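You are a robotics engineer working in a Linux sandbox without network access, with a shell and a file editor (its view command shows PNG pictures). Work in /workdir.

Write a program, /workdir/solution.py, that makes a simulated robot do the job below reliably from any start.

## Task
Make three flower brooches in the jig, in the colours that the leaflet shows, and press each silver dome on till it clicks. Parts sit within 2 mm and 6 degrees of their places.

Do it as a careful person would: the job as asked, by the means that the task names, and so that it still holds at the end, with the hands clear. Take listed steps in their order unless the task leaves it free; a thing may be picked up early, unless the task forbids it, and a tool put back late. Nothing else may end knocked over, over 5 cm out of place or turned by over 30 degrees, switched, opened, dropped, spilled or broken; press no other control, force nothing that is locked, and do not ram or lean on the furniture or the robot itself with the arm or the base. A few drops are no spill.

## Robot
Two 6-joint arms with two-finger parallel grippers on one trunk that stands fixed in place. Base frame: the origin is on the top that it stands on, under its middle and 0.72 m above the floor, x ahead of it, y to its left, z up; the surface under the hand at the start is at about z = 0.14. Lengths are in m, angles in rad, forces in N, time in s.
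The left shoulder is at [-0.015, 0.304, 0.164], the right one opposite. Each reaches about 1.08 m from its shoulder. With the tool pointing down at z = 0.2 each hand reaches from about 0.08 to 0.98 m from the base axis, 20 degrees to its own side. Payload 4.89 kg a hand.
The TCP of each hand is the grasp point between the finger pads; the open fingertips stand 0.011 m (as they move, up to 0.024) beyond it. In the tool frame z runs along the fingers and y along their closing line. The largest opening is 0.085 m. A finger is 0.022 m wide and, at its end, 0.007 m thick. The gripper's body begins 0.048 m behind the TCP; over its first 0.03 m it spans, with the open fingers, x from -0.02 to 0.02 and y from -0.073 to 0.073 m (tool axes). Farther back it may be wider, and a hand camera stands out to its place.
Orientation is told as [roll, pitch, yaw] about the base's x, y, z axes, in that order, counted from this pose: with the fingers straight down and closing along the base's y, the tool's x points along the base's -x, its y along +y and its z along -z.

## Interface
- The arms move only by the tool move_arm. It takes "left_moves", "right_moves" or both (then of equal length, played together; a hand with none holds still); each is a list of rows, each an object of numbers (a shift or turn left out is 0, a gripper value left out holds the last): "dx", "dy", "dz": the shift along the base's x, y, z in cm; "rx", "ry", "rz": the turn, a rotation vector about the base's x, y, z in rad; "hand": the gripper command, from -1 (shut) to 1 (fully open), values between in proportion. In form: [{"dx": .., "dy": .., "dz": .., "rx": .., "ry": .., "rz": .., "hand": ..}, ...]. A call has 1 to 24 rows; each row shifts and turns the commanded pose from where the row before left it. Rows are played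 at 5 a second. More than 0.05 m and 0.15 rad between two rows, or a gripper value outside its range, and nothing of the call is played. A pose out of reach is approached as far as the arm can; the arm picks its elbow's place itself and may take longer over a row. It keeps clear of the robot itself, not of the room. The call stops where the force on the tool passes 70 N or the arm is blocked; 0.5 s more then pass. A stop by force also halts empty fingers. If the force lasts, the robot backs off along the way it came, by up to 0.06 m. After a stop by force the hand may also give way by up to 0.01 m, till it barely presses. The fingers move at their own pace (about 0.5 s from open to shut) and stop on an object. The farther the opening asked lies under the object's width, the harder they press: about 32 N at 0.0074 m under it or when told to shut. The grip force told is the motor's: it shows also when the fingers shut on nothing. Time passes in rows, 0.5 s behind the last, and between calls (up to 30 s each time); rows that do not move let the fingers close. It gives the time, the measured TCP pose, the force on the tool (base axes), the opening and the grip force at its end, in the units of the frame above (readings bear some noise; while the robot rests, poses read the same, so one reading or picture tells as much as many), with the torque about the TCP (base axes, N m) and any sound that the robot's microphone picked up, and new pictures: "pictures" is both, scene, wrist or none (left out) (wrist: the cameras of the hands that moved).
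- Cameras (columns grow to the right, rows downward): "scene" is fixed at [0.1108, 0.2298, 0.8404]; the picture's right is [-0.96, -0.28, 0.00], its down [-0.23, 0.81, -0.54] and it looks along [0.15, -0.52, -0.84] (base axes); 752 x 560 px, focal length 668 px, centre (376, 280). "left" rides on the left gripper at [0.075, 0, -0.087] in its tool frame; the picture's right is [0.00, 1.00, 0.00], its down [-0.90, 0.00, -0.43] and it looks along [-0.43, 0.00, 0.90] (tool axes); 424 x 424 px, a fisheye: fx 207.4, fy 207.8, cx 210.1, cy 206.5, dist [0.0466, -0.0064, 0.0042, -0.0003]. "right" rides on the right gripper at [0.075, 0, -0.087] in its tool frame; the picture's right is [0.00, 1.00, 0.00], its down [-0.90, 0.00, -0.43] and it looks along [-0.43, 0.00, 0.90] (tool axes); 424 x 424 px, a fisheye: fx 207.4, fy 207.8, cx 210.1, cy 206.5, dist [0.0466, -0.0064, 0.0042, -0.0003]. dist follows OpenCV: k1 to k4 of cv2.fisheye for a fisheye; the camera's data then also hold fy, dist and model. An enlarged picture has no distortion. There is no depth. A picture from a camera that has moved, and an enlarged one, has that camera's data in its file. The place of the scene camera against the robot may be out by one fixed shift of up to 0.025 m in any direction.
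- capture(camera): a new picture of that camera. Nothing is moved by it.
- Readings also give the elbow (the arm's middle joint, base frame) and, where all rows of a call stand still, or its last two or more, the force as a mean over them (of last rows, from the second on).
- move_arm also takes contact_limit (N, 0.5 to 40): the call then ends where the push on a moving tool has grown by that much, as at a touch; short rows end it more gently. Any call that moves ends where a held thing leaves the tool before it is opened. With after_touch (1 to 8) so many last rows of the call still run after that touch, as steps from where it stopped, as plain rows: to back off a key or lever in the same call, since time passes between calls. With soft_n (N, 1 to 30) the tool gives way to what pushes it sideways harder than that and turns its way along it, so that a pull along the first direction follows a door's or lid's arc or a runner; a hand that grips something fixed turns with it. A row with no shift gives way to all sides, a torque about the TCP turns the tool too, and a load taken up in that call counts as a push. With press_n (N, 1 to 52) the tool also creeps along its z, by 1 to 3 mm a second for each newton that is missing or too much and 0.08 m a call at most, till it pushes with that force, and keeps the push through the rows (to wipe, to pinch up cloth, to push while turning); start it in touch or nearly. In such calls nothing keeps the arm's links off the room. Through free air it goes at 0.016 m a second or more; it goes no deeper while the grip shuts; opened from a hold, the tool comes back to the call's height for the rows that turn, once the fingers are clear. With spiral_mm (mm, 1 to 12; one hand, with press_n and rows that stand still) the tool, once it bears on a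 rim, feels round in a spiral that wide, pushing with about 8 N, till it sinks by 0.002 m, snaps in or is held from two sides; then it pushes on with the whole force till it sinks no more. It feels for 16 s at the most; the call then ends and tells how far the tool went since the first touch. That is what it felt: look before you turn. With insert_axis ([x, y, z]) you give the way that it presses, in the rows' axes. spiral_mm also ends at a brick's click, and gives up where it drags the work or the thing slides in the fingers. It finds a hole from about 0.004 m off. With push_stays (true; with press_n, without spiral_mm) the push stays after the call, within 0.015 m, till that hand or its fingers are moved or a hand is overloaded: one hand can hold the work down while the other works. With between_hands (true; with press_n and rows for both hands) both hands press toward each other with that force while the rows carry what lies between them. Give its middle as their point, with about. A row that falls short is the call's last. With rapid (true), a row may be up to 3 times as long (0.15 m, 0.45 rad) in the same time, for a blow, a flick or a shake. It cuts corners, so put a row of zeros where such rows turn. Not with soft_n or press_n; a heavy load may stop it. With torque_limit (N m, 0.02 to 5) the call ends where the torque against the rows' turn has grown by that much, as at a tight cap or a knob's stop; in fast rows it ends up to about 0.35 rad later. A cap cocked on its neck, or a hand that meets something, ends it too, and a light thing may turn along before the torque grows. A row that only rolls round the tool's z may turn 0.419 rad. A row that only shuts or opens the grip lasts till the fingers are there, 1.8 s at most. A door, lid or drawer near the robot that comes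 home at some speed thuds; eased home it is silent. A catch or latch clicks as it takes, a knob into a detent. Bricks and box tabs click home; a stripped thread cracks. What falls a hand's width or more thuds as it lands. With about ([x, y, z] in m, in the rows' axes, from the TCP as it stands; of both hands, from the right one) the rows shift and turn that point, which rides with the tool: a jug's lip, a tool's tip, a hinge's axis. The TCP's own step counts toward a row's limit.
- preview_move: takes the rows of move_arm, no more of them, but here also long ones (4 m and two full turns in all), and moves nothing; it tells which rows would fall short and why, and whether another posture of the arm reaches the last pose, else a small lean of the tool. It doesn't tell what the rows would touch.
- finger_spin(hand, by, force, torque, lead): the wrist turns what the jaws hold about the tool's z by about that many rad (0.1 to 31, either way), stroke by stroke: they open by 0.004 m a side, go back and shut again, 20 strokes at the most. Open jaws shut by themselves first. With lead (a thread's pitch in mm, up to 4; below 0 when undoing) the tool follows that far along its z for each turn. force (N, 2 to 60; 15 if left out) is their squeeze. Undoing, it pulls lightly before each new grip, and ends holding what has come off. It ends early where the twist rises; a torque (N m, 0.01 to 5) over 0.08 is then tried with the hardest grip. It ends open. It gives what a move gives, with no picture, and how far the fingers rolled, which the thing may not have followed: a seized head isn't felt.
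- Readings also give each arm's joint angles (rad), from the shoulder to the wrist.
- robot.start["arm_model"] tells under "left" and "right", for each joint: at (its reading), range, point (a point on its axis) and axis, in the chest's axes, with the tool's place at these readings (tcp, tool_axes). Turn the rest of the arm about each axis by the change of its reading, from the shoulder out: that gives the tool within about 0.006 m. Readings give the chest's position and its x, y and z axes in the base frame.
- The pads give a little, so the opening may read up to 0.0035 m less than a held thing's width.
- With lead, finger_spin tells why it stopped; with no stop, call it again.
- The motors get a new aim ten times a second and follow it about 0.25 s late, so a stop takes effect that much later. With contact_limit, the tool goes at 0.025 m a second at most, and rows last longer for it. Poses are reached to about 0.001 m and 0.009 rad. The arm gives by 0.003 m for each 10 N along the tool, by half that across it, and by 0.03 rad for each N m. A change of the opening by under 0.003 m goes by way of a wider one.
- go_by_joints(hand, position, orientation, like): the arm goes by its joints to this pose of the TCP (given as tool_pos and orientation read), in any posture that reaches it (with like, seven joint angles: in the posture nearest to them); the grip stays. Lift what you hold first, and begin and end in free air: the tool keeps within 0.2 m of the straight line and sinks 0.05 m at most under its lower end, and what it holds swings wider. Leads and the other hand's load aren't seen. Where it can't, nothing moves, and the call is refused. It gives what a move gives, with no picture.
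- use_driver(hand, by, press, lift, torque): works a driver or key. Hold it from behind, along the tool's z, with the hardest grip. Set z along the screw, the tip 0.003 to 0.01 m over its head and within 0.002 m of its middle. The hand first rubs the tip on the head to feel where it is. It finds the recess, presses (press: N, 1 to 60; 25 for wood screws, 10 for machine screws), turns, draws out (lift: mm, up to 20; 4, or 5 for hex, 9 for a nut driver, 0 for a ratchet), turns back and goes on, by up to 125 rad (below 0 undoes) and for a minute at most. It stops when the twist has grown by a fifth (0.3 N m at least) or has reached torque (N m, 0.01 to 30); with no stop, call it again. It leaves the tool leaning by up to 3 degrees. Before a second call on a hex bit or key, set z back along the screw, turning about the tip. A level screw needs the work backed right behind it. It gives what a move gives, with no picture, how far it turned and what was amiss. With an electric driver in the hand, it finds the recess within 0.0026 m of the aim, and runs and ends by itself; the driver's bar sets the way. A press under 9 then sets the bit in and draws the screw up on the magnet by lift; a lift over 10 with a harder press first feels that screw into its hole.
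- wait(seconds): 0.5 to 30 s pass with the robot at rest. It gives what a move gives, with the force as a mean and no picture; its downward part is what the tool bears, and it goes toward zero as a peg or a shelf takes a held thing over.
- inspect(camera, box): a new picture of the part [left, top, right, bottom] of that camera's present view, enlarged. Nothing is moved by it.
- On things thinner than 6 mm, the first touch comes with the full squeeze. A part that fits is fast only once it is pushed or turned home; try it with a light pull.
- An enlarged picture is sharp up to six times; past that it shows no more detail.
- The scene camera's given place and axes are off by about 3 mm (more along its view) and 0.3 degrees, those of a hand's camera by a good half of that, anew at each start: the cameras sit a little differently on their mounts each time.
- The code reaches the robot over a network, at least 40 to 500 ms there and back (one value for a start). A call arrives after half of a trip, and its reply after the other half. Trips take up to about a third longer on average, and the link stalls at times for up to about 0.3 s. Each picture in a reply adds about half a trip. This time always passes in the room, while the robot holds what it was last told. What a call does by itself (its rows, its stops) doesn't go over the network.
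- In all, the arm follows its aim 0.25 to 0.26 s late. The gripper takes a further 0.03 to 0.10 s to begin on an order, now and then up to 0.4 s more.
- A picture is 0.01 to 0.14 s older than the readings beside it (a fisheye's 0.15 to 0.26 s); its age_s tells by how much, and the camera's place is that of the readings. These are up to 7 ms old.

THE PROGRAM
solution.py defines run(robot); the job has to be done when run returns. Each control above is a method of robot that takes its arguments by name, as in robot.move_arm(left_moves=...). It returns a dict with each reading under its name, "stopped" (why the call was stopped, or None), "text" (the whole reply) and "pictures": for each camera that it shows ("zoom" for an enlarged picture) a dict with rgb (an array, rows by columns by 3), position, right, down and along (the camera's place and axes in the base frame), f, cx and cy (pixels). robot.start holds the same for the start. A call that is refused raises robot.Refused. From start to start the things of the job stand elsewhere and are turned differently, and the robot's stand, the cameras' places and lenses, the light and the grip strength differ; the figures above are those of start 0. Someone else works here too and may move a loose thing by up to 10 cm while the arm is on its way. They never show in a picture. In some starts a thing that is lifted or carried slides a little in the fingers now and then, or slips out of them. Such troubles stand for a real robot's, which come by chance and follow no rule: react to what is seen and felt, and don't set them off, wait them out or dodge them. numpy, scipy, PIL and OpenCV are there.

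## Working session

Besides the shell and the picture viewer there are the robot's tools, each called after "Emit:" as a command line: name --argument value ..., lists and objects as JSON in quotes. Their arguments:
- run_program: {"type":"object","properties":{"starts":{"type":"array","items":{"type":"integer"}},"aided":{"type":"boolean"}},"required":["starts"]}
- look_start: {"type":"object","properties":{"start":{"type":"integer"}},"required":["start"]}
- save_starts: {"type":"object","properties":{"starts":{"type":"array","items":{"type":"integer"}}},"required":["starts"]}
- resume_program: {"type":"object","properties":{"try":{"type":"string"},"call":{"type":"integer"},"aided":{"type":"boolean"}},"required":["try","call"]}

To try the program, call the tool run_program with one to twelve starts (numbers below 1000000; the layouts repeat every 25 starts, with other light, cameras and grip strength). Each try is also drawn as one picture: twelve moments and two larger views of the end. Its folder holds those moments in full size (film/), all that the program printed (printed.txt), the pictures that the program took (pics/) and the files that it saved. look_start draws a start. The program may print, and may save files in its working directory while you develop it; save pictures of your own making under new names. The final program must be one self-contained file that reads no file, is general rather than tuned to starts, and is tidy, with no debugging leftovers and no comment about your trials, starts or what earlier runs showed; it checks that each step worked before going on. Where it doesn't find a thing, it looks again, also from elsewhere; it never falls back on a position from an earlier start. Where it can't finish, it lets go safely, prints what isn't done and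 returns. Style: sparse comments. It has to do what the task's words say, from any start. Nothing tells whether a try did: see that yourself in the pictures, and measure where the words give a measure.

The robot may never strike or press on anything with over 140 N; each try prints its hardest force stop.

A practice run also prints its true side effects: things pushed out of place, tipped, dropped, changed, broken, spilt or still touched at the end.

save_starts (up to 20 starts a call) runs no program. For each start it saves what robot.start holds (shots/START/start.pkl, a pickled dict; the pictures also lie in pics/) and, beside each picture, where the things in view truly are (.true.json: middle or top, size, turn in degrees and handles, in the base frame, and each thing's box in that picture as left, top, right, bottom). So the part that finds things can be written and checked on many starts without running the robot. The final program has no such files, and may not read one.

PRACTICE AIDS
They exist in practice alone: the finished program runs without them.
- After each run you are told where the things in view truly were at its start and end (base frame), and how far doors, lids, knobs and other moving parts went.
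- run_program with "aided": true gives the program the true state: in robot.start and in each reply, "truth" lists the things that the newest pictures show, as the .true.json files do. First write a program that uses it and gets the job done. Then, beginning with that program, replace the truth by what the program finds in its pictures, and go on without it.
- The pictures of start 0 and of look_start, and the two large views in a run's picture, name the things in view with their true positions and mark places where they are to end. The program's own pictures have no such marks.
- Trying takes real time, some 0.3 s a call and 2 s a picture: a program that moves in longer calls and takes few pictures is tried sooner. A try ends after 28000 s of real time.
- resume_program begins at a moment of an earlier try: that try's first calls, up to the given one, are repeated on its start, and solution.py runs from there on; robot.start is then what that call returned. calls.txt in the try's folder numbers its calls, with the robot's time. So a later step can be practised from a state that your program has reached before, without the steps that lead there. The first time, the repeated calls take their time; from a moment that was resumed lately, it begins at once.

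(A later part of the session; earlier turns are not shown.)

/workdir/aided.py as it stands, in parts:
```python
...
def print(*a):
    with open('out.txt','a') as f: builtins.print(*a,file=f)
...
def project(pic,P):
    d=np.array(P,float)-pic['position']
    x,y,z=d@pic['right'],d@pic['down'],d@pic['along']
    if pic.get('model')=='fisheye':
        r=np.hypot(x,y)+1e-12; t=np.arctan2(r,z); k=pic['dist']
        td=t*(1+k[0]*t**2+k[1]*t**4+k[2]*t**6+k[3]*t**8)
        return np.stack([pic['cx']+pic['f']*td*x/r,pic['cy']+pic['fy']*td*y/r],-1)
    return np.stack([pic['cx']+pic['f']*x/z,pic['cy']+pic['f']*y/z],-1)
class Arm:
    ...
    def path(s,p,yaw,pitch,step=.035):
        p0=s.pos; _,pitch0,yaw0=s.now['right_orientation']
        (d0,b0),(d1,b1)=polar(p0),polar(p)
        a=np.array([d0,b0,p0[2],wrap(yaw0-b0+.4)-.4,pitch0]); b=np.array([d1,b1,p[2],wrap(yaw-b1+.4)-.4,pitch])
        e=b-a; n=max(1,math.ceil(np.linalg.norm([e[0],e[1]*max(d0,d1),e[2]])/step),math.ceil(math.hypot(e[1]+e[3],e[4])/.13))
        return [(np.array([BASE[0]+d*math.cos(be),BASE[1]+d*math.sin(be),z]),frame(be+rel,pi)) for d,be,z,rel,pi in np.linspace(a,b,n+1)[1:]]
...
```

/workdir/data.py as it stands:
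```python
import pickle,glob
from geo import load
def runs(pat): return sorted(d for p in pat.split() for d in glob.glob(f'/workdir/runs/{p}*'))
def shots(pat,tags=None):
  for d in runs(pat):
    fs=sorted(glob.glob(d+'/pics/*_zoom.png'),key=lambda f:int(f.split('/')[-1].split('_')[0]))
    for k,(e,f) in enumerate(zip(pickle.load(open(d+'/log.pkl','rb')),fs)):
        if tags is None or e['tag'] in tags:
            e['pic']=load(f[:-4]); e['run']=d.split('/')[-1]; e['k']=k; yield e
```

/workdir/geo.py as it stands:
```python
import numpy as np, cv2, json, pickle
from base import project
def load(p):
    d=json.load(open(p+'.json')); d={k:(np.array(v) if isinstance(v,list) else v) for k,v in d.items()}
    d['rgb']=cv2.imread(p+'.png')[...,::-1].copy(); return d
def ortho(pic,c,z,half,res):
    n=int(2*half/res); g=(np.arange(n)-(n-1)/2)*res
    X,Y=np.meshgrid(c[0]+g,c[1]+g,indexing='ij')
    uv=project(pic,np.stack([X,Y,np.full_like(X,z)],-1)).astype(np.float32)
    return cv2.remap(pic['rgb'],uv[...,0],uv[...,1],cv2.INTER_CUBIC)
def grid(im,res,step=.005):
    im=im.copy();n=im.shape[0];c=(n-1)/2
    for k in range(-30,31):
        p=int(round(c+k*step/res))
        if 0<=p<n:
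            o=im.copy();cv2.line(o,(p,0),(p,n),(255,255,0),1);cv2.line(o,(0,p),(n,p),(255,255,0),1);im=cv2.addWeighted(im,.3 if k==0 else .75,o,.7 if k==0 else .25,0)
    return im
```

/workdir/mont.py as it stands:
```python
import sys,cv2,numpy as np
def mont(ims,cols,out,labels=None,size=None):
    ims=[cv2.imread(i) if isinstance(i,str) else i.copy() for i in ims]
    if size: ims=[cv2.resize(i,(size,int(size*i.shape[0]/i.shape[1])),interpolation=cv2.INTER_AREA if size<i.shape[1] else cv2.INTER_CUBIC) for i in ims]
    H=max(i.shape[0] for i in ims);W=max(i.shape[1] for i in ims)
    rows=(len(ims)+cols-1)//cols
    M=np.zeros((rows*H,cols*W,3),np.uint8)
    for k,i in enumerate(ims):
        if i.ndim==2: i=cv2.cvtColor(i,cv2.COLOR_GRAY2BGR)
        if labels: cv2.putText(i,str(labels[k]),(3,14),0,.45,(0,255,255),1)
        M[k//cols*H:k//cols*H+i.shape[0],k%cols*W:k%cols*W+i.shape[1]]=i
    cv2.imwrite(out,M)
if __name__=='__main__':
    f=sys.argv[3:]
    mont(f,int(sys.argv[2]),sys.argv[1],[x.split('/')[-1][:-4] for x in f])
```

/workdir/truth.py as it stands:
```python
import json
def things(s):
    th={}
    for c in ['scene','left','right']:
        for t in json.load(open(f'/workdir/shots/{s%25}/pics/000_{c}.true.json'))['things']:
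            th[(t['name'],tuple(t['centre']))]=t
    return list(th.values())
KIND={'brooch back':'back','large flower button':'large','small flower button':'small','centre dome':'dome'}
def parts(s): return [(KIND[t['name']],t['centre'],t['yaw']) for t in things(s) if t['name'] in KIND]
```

View /workdir/v/a.png

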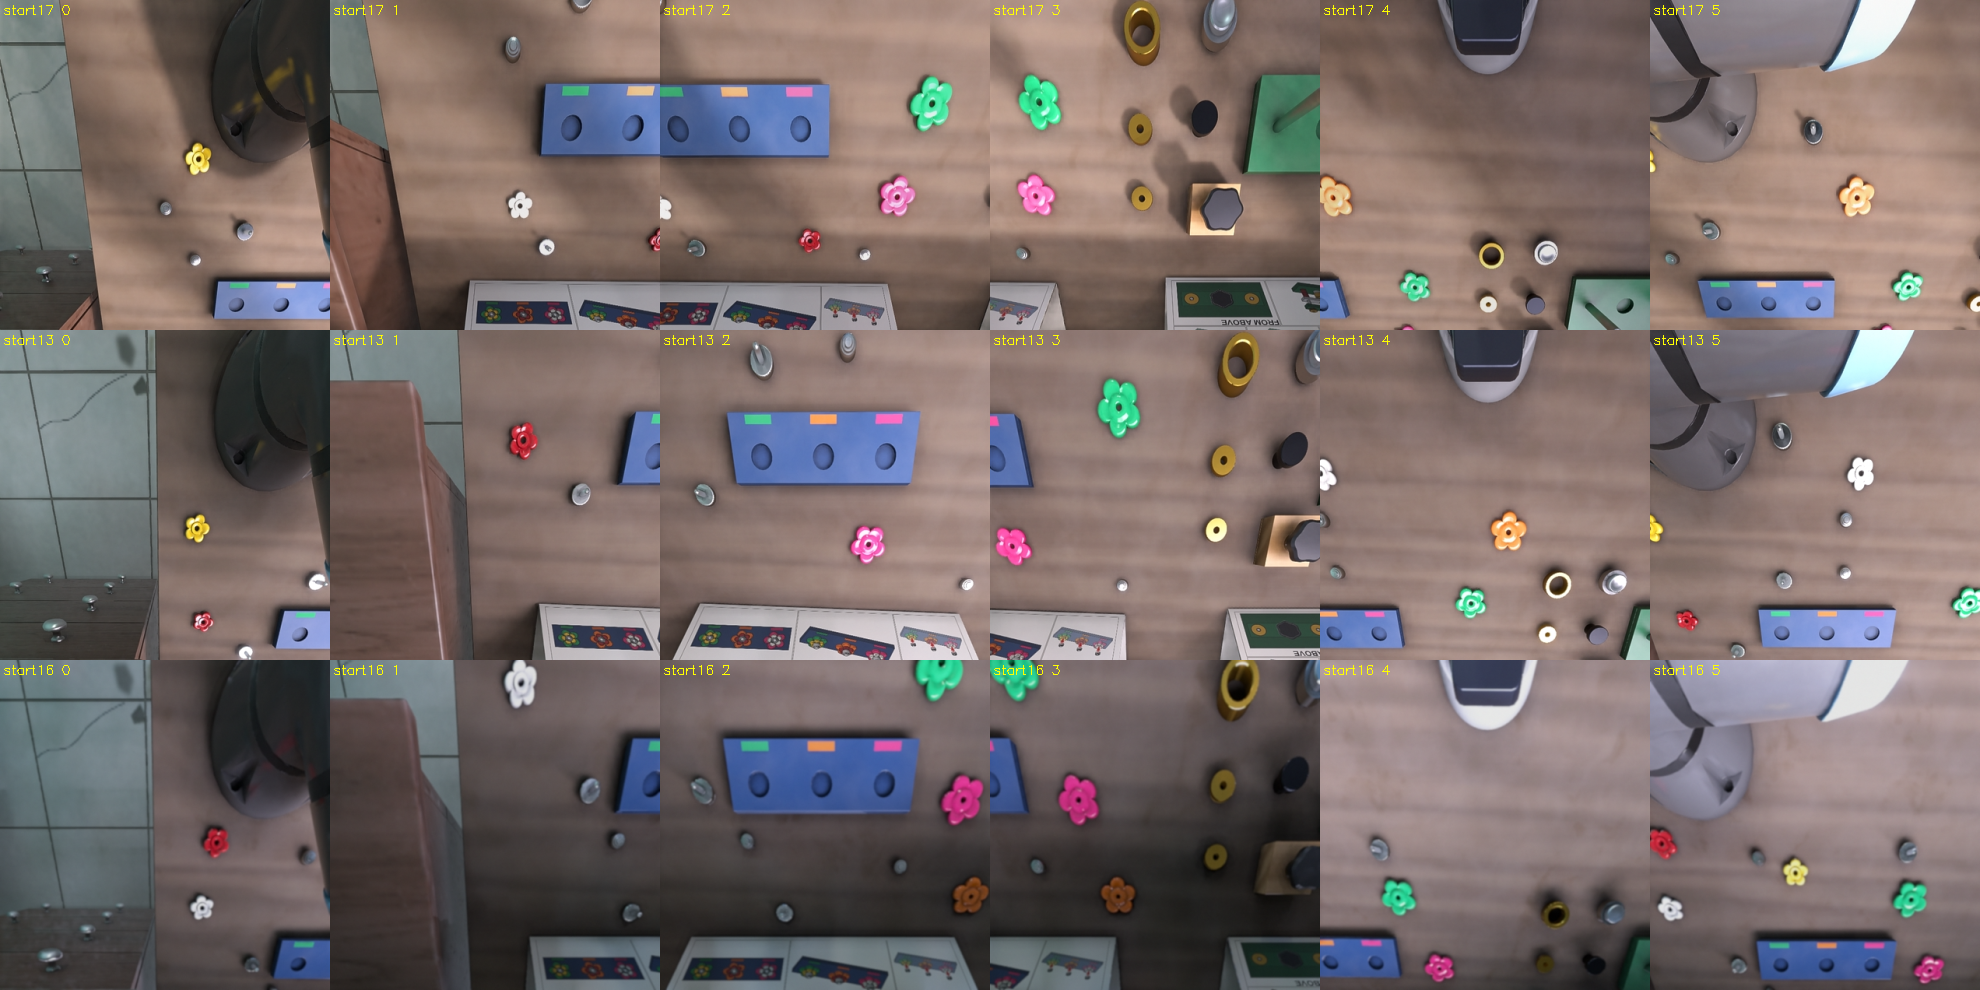

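View /workdir/v/b.png

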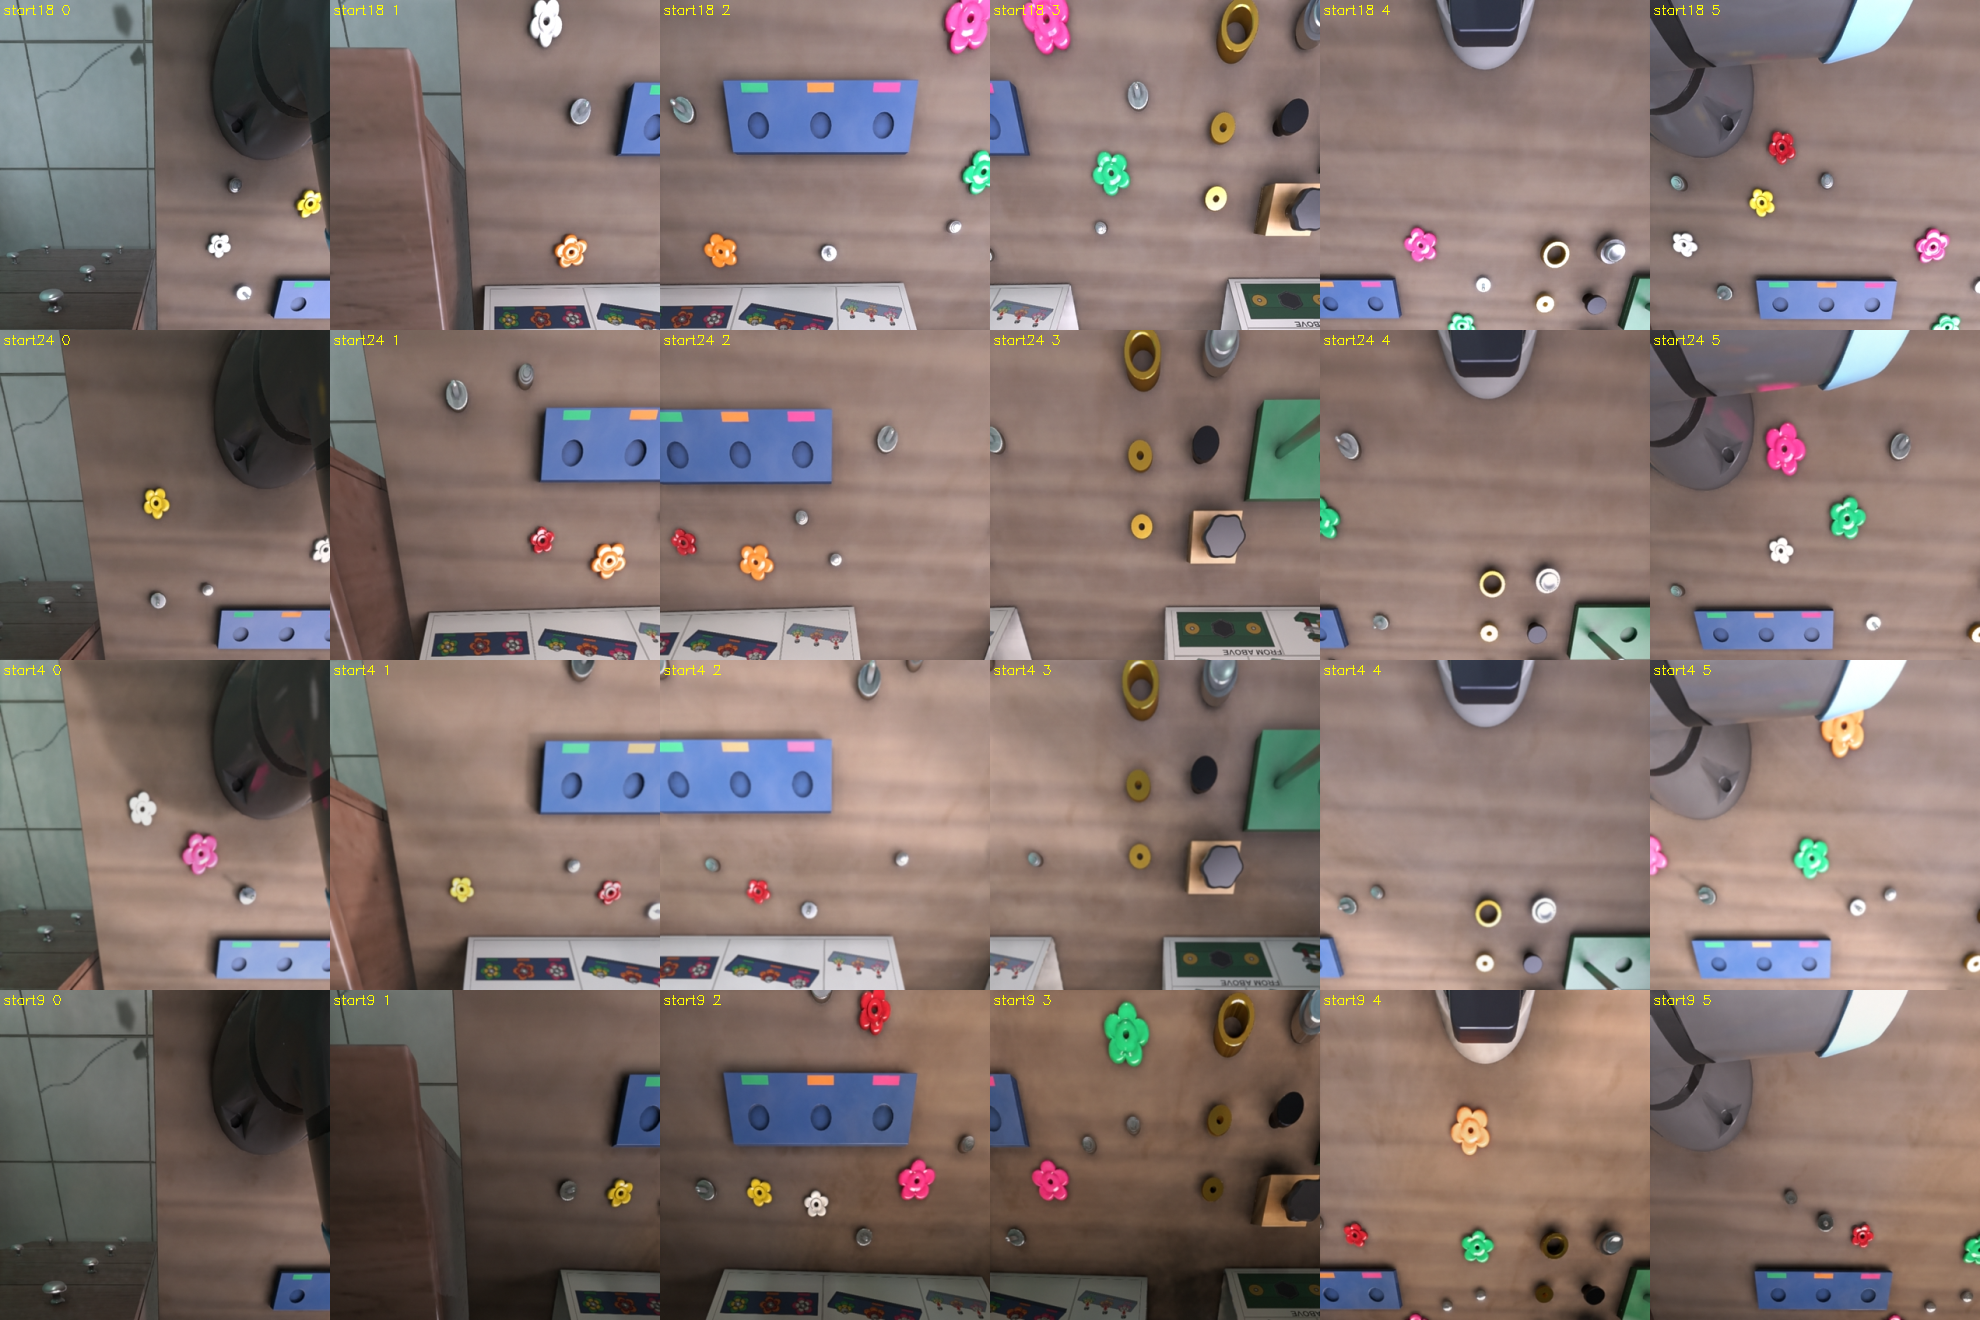

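```bash
cd /workdir && cat > t1.py <<'E'
from data import *
from mont import mont
import numpy as np
ims=[];lab=[]
for e in shots('010',['hover']):
    ims.append(e['pic']['rgb'][...,::-1]); lab.append(e['run'][9:]+' '+str(e['k'])+' p%d'%np.degrees(e['ori'][1]))
mont(ims,12,'v/a.png',lab,size=165)
ims=[];lab=[]
for e in shots('008'):
    if e['tag'] in('survey','leaf','leaf2','cal'): continue
    ims.append(e['pic']['rgb'][...,::-1]); lab.append(e['tag']+' '+str(e['k']))
print(len(ims))
mont(ims,12,'v/b.png',lab,size=165)
E
python t1.py
```

```text
100
```

View /workdir/v/a.png

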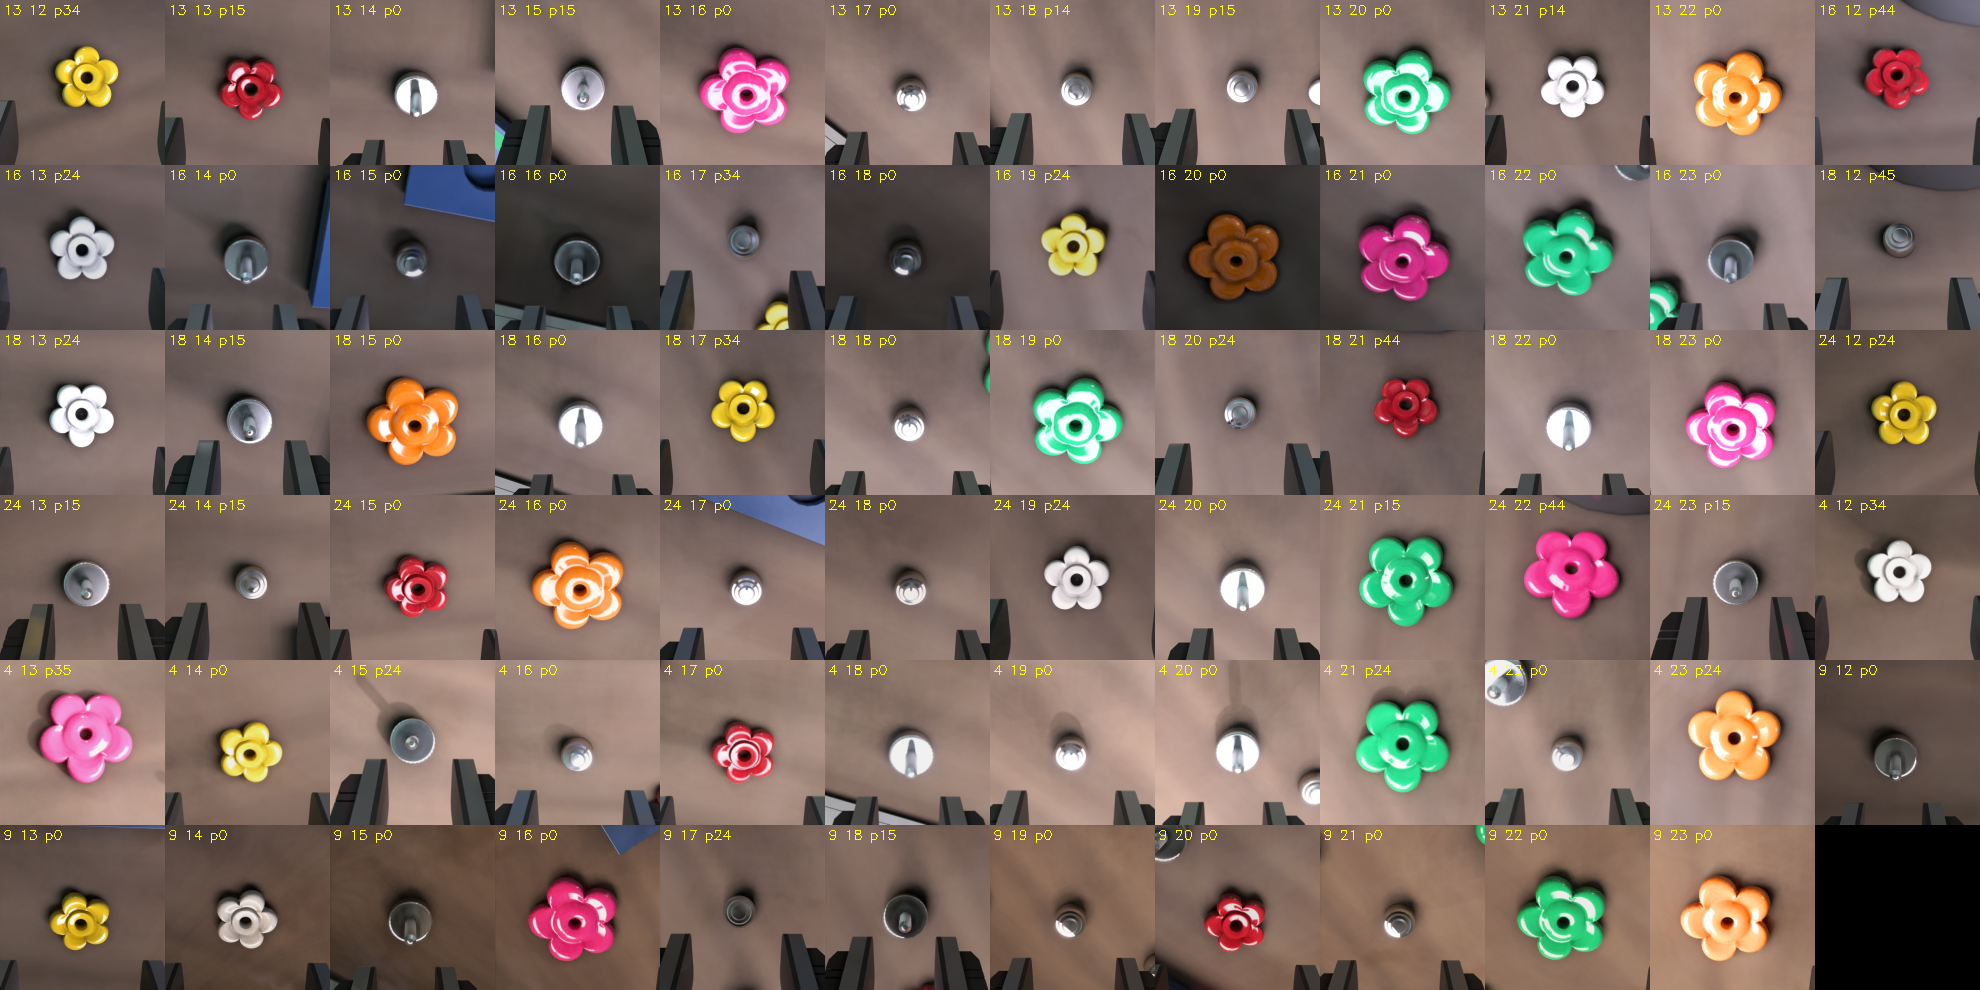

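View /workdir/v/b.png

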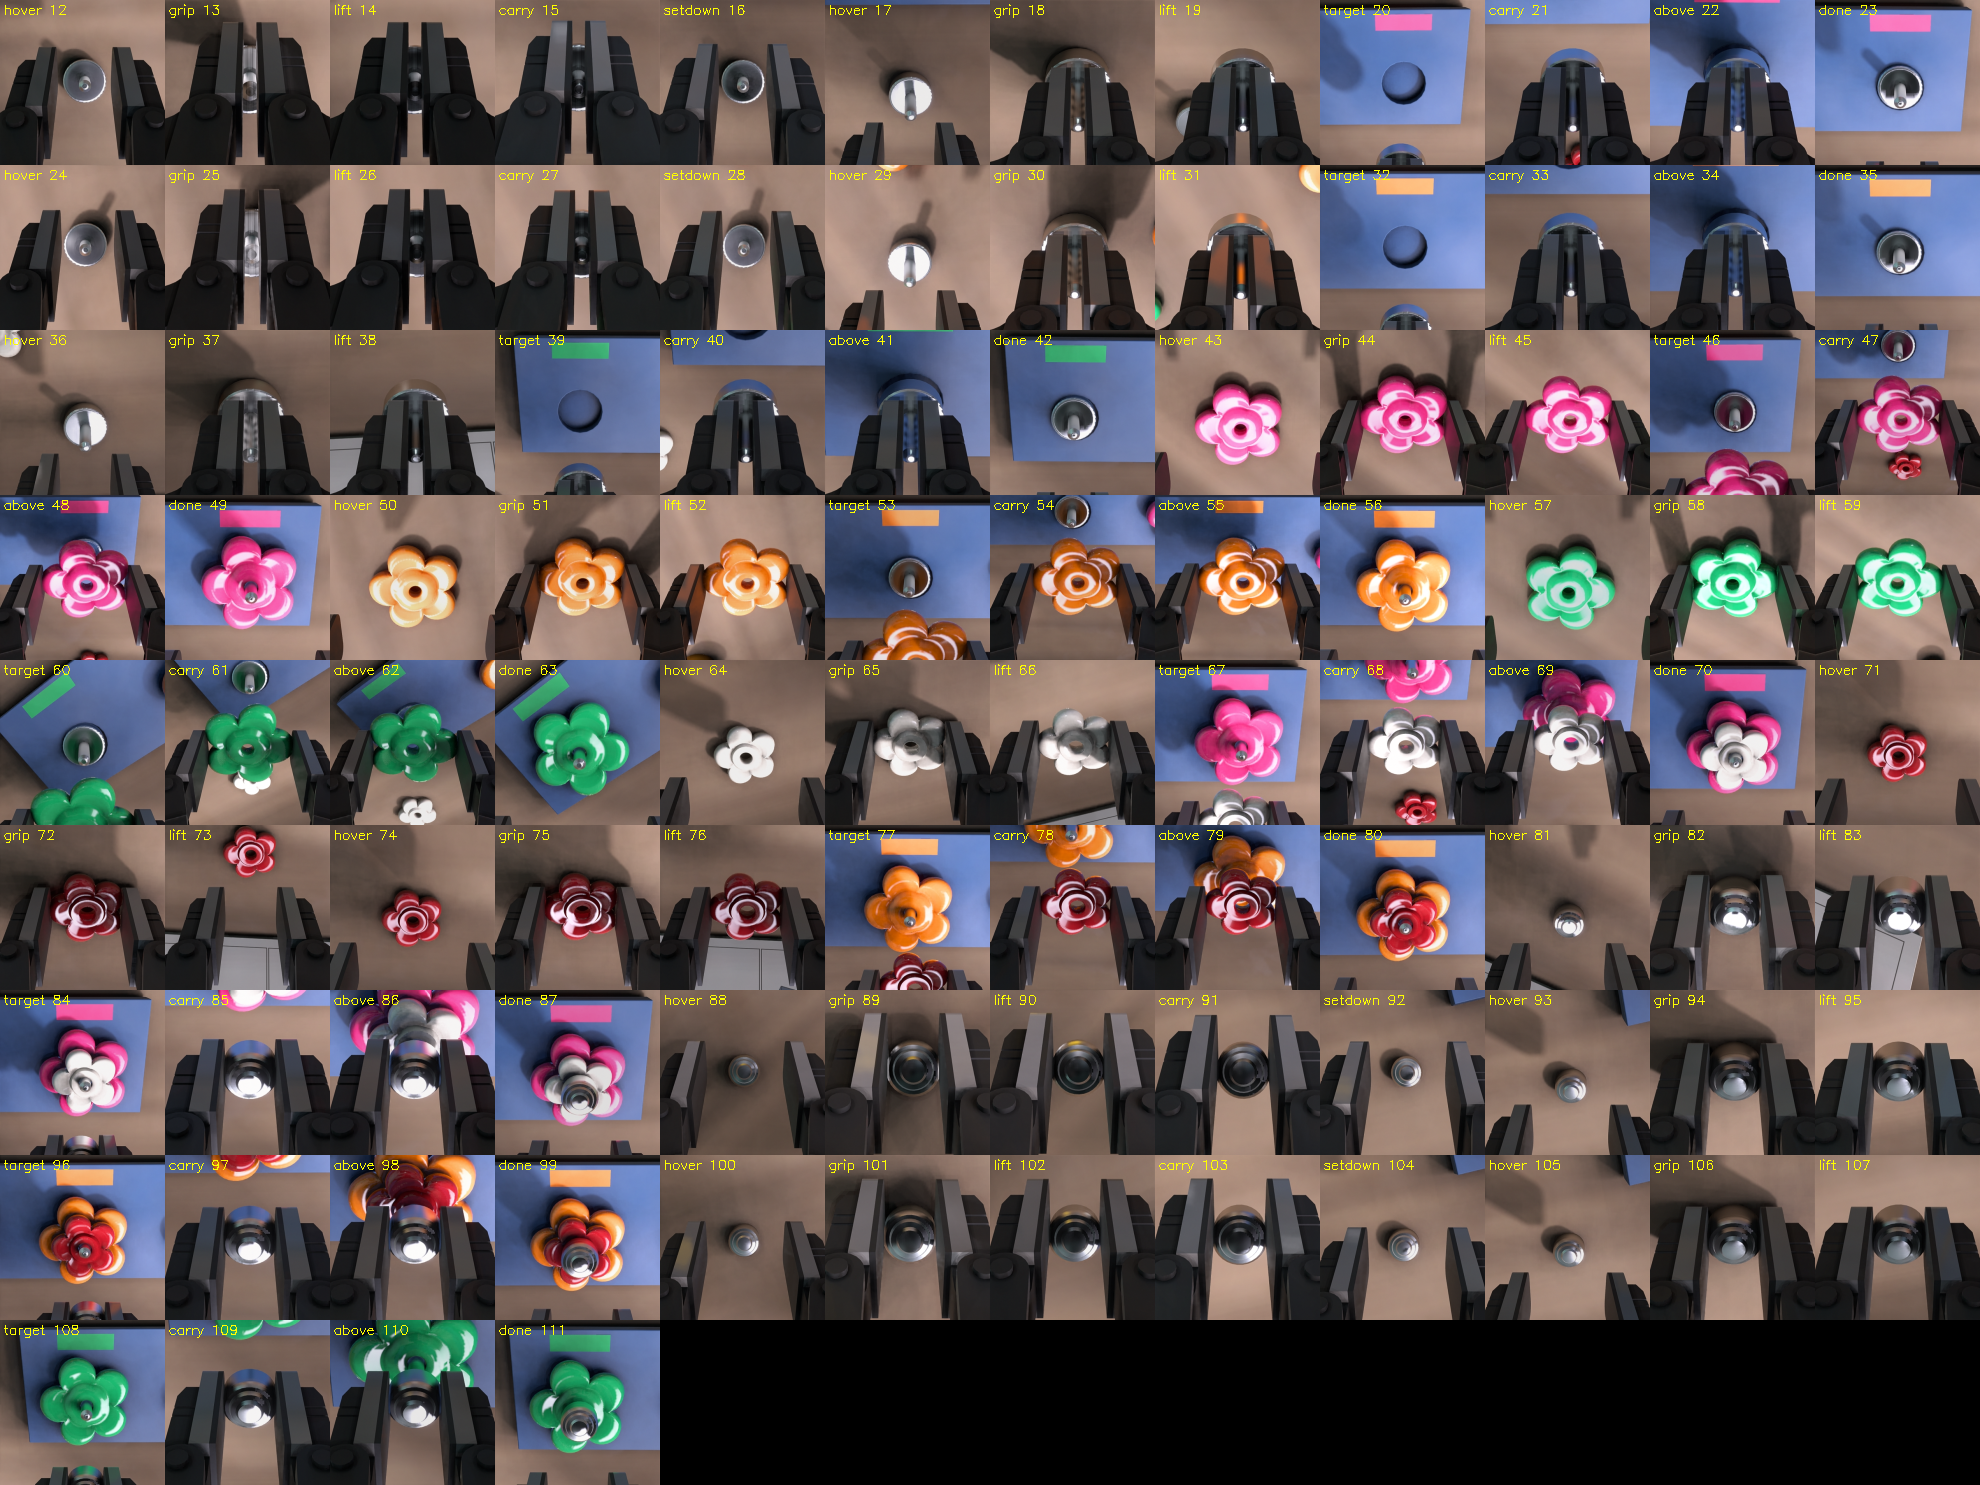

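```bash
cd /workdir && cat > t1.py <<'E'
from data import *
from mont import mont
import numpy as np
ims=[];lab=[]
for tag in ['leaf','leaf2']:
  for e in shots('008 010',[tag]):
    ims.append(e['pic']['rgb'][...,::-1]); lab.append(e['run'][9:]+' '+str(e['k'])+' f%d'%e['pic']['f'])
for e in shots('010_start9 010_start16 010_start4',['cal']):
    ims.append(e['pic']['rgb'][...,::-1]); lab.append(e['run'][9:]+' '+str(e['k'])+' f%d'%e['pic']['f'])
mont(ims,7,'v/a.png',lab,size=280)
E
python t1.py; python - <<'E'
import sys; sys.path.insert(0,'/workdir')
from truth import *
for s in range(25):
    T=things(s)
    print(s,[(t['name'][:8],t['centre'],t['yaw']) for t in T if 'jig' in t['name'] or 'leaflet' in t['name']])
print([t for t in things(0) if 'leaflet' in t['name'] or 'jig' in t['name']])
E
```

```text
0 []
1 [('brooch l', [0.619, -0.131, 0.133], -90.0)]
2 []
3 []
4 []
5 [('brooch l', [0.614, -0.181, 0.133], -89.0)]
6 []
7 [('brooch l', [0.616, -0.141, 0.133], -92.0)]
8 [('brooch j', [0.327, -0.255, 0.008], -90.0)]
9 [('brooch l', [0.627, -0.205, 0.133], -92.0)]
10 [('brooch l', [0.62, -0.171, 0.133], -92.0), ('brooch j', [0.327, -0.205, 0.008], -90.0)]
11 []
12 [('brooch l', [0.619, -0.255, 0.133], -90.0)]
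13 []
14 [('brooch l', [0.629, -0.313, 0.133], -89.0)]
15 [('brooch l', [0.616, -0.257, 0.133], -91.0), ('brooch j', [0.327, -0.255, 0.008], -90.0)]
16 [('brooch l', [0.619, -0.255, 0.133], -90.0)]
17 []
18 []
19 [('brooch l', [0.627, -0.302, 0.133], -91.0), ('brooch j', [0.327, -0.255, 0.008], -90.0)]
20 [('brooch l', [0.619, -0.255, 0.133], -90.0)]
21 []
22 []
23 []
24 []
[]
```

View /workdir/v/a.png

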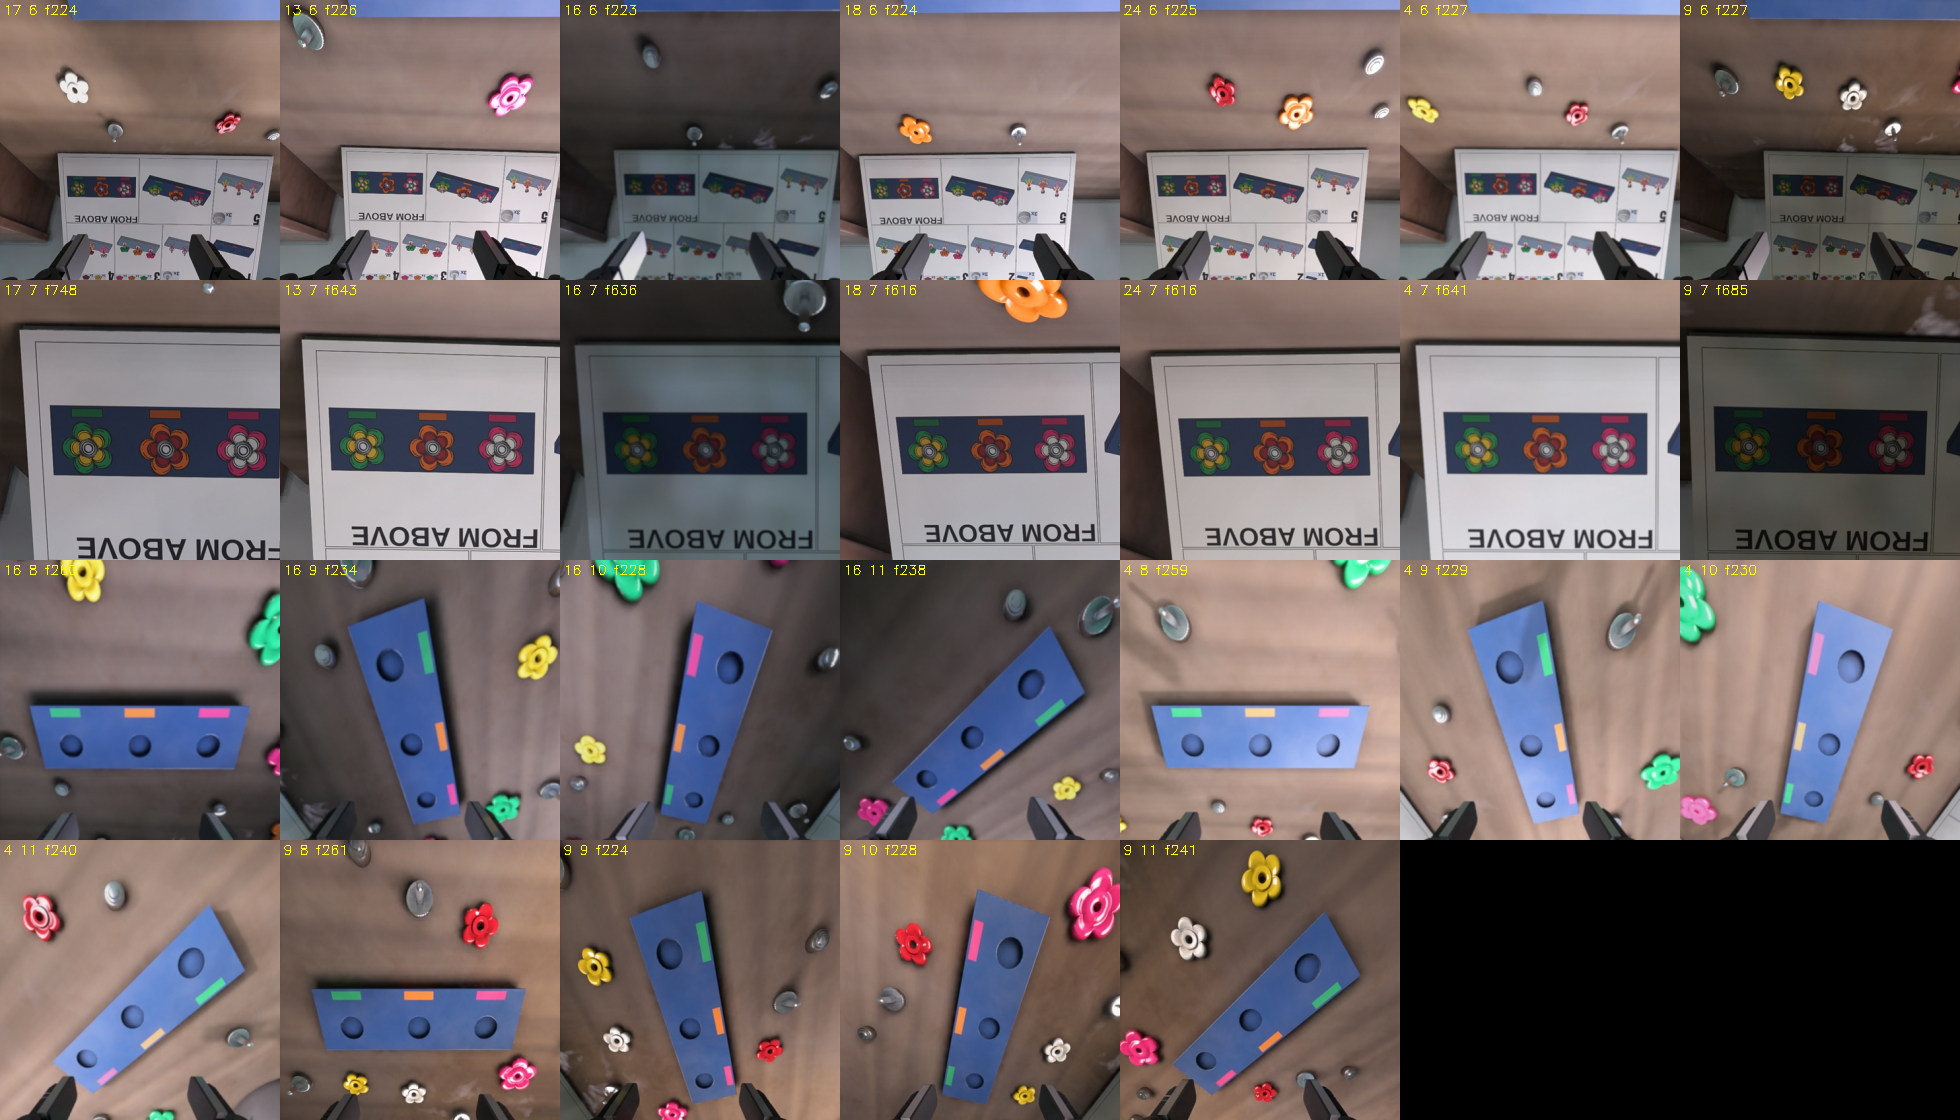

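```bash
cd /workdir && cat > vis.py <<'E'
import math
import cv2
import numpy as np
from scipy.optimize import least_squares, minimize
from scipy.spatial.transform import Rotation

class View:
    """An enlarged (pinhole) picture with its camera pose, corrected by `fix`."""
    def __init__(self, pic, fix=np.zeros(6)):
        self.pic = pic
        self.rgb = np.asarray(pic['rgb'], np.float32)
        self.f, self.c = pic['f'], np.array([pic['cx'], pic['cy']])
        self.fields = {}
        self.correct(fix)

    def correct(self, fix):
        axes = np.array([self.pic[k] for k in ('right', 'down', 'along')], float).T
        self.eye = np.array(self.pic['position']) + axes @ fix[:3]
        self.axes = axes @ Rotation.from_rotvec(fix[3:]).as_matrix()

    def project(self, points):
        q = (points - self.eye) @ self.axes
        return self.c + self.f * q[..., :2] / np.maximum(q[..., 2:], 1e-3)

    def ground(self, uv, z):
        ray = self.axes @ np.append((np.asarray(uv) - self.c) / self.f, 1)
        return self.eye + ray * (z - self.eye[2]) / ray[2]

    def sample(self, image, points):
        uv = self.project(points).astype(np.float32)
        flat = uv.reshape(-1, uv.shape[-2], 2)
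        out = cv2.remap(image, flat[..., 0], flat[..., 1], cv2.INTER_LINEAR, borderValue=0)
        return out.reshape(uv.shape[:-1] + image.shape[2:])

    def pixels(self, length, at):
        return self.f * length / ((at - self.eye) @ self.axes[:, 2])

    def edges(self, sigma):
        """Edge directions as double-angle vectors, evened out for local contrast."""
        sigma = round(max(sigma, .8), 1)
        if sigma not in self.fields:
            im = tint(cv2.GaussianBlur(self.rgb, (0, 0), sigma)) * np.float32([1, CH, CH])
            gx, gy = (cv2.Sobel(im, -1, i, 1 - i) * (sigma / 8) for i in (1, 0))
            a, b = (gx * gx - gy * gy).sum(2), 2 * (gx * gy).sum(2)
            g = np.sqrt((gx * gx + gy * gy).sum(2)) + 1e-6
            level = cv2.GaussianBlur(g, (0, 0), 2.5 * sigma) + G0
            self.fields[sigma] = np.dstack([a, b]) / (g * (level + .5 * g))[..., None]
        return self.fields[sigma]

    def match(self, outline, shifts, sigma):
        """Mean edge support of an outline (rows: point, tangent, weight) at each shift."""
        points, along, weight = outline[:, :3], outline[:, 3:6], outline[:, 6]
        mid = points + shifts.mean(0)
        t = self.project(mid + 1e-4 * along) - self.project(mid)
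        angle = 2 * np.arctan2(t[:, 1], t[:, 0])
        field = self.sample(self.edges(sigma), points + shifts[:, None])
        return -(field[..., 0] * np.cos(angle) + field[..., 1] * np.sin(angle)) @ weight / weight.sum()
CH=2.; G0=.012

def tint(rgb):
    """Log brightness and two log colour ratios."""
    r, g, b = np.moveaxis(np.log(rgb + 10), -1, 0)
    return np.stack([(r + g + b) / 3, r - g, g - b], -1)

def arc(radius, z, centre=(0, 0), span=(0, 2 * math.pi), weight=1., n=36):
    a = span[0] + (np.arange(n) + .5) / n * (span[1] - span[0])
    c, s, one = np.cos(a), np.sin(a), np.ones(n)
    return np.column_stack([centre[0] + radius * c, centre[1] + radius * s, z * one, -s, c, 0 * one, weight * one])

def line(a, b, n=8, weight=1.):
    a, b = np.array(a, float), np.array(b, float)
    points = a + (np.arange(n)[:, None] + .5) / n * (b - a)
    return np.column_stack([points, np.tile((b - a) / np.linalg.norm(b - a), (n, 1)), np.full(n, weight)])

def placed(outline, position, yaw):
    turn = Rotation.from_euler('z', yaw).as_matrix().T
    return np.column_stack([outline[:, :3] @ turn + position, outline[:, 3:6] @ turn, outline[:, 6]])

def box(x0, x1, y0, y1, z, step):
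    c = [(x0, y0, z), (x1, y0, z), (x1, y1, z), (x0, y1, z)]
    return np.vstack([line(a, b, max(2, round(math.dist(a, b) / step))) for a, b in zip(c, c[1:] + c[:1])])
E
cat > t2.py <<'E'
from data import *
from vis import *
import itertools
def jig(g):
    px,pr,t0,t1,tl,w,l,pitch=g
    o=[box(-w,w,-l,l,.016,.008)]
    for k in(-1,0,1):
        o+=[arc(pr,.016,(px,k*pitch),n=24),box(t0,t1,k*pitch-tl,k*pitch+tl,.016,.003)]
    return np.vstack(o)
G=np.array([.0065,.01275,-.031,-.023,.015,.033,.11,.075])
Z=np.zeros((1,3))
for run,es in itertools.groupby(shots('008 010',['cal']),lambda e:e['run']):
    es=list(es); V=[View(e['pic']) for e in es]; J=es[0]['P']
    def cost(x,sig,free):
        o=jig(G+(x[9:]*1e-3 if free else 0)) if free else O
        o=placed(o,[J[0]+x[0]*1e-3,J[1]+x[1]*1e-3,0],x[2]*.01); s=0
        for v in V:
            v.correct(x[3:9]*[1e-3,1e-3,1e-3,.007,.007,.007]); s+=v.match(o,Z,sig)[0]
        return -s/len(V)
    O=jig(G); x=np.zeros(9)
    for sig in(4,2,1):
        r=minimize(cost,x,args=(sig,0),method='BFGS',options=dict(eps=.05,gtol=1e-3,maxiter=40)); x=r.x
    print(run,r.fun.round(3),x.round(2),r.nfev)
    r=minimize(cost,np.r_[x,np.zeros(8)],args=(1,1),method='Powell',options=dict(xtol=.02,ftol=1e-4)); x=r.x
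    print('   ',r.fun.round(3),x[:9].round(2),(G*1e3+x[9:]).round(2))
E
time python t2.py
```

```text
008_start17 -0.833 [ 0.14 -0.72 -0.27  0.03 -0.3  -4.07 -0.38 -0.48 -0.  ] 506
    -0.852 [-0.26 -0.77 -0.17  0.02 -0.32 -4.06 -0.39 -0.49 -0.01] [  7.05  12.58 -30.57 -22.34  15.2   33.34 110.    74.92]
010_start13 -0.831 [ 0.14 -0.76 -0.3  -0.52  0.11 -2.69 -0.54 -0.72 -0.12] 510
    -0.847 [-0.29 -0.75 -0.32 -0.54  0.08 -2.81 -0.56 -0.7  -0.14] [  7.1   12.65 -30.56 -22.36  15.15  33.4  110.02  74.92]
010_start16 -0.73 [-0.26  1.31 -0.28  0.57 -0.33  1.6  -0.95  0.34 -0.18] 611
    -0.772 [-0.54  1.39 -0.17  0.55 -0.25  1.3  -1.02  0.32 -0.23] [  7.23  12.1  -30.7  -22.03  15.34  33.77 109.91  74.82]
010_start18 -0.825 [-0.26  0.82 -0.19  0.08 -1.    0.82 -0.68 -0.33  0.05] 477
    -0.841 [-0.57  0.82 -0.17  0.02 -1.01  0.61 -0.71 -0.33  0.04] [  6.95  12.6  -30.73 -22.38  15.17  33.41 110.    74.95]
010_start24 -0.817 [ 0.78  1.16 -0.18 -0.54 -0.33  1.61 -1.2  -0.76 -0.1 ] 459
    -0.834 [ 0.44  1.17 -0.2  -0.53 -0.33  1.61 -1.2  -0.76 -0.05] [  7.03  12.58 -30.53 -22.38  15.14  33.36 109.92  74.97]
010_start4 -0.785 [ 1.16 -0.92 -0.12  0.16  0.32  0.47 -0.99  0.15  0.  ] 411
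    -0.81 [ 0.73 -0.9  -0.19  0.15  0.31  0.51 -0.99  0.16  0.  ] [  7.11  12.45 -30.48 -22.23  15.19  33.45 109.91  74.98]
010_start9 -0.788 [ 1.11  0.55 -0.37  0.96 -0.35 -3.08  0.08  0.64  0.02] 615
    -0.825 [ 0.86  0.61 -0.26  0.97 -0.32 -3.23  0.03  0.58  0.04] [  7.11  12.31 -30.89 -22.24  15.4   33.51 110.02  74.87]
real	0m13.484s
user	0m13.026s
sys	0m0.180s
```

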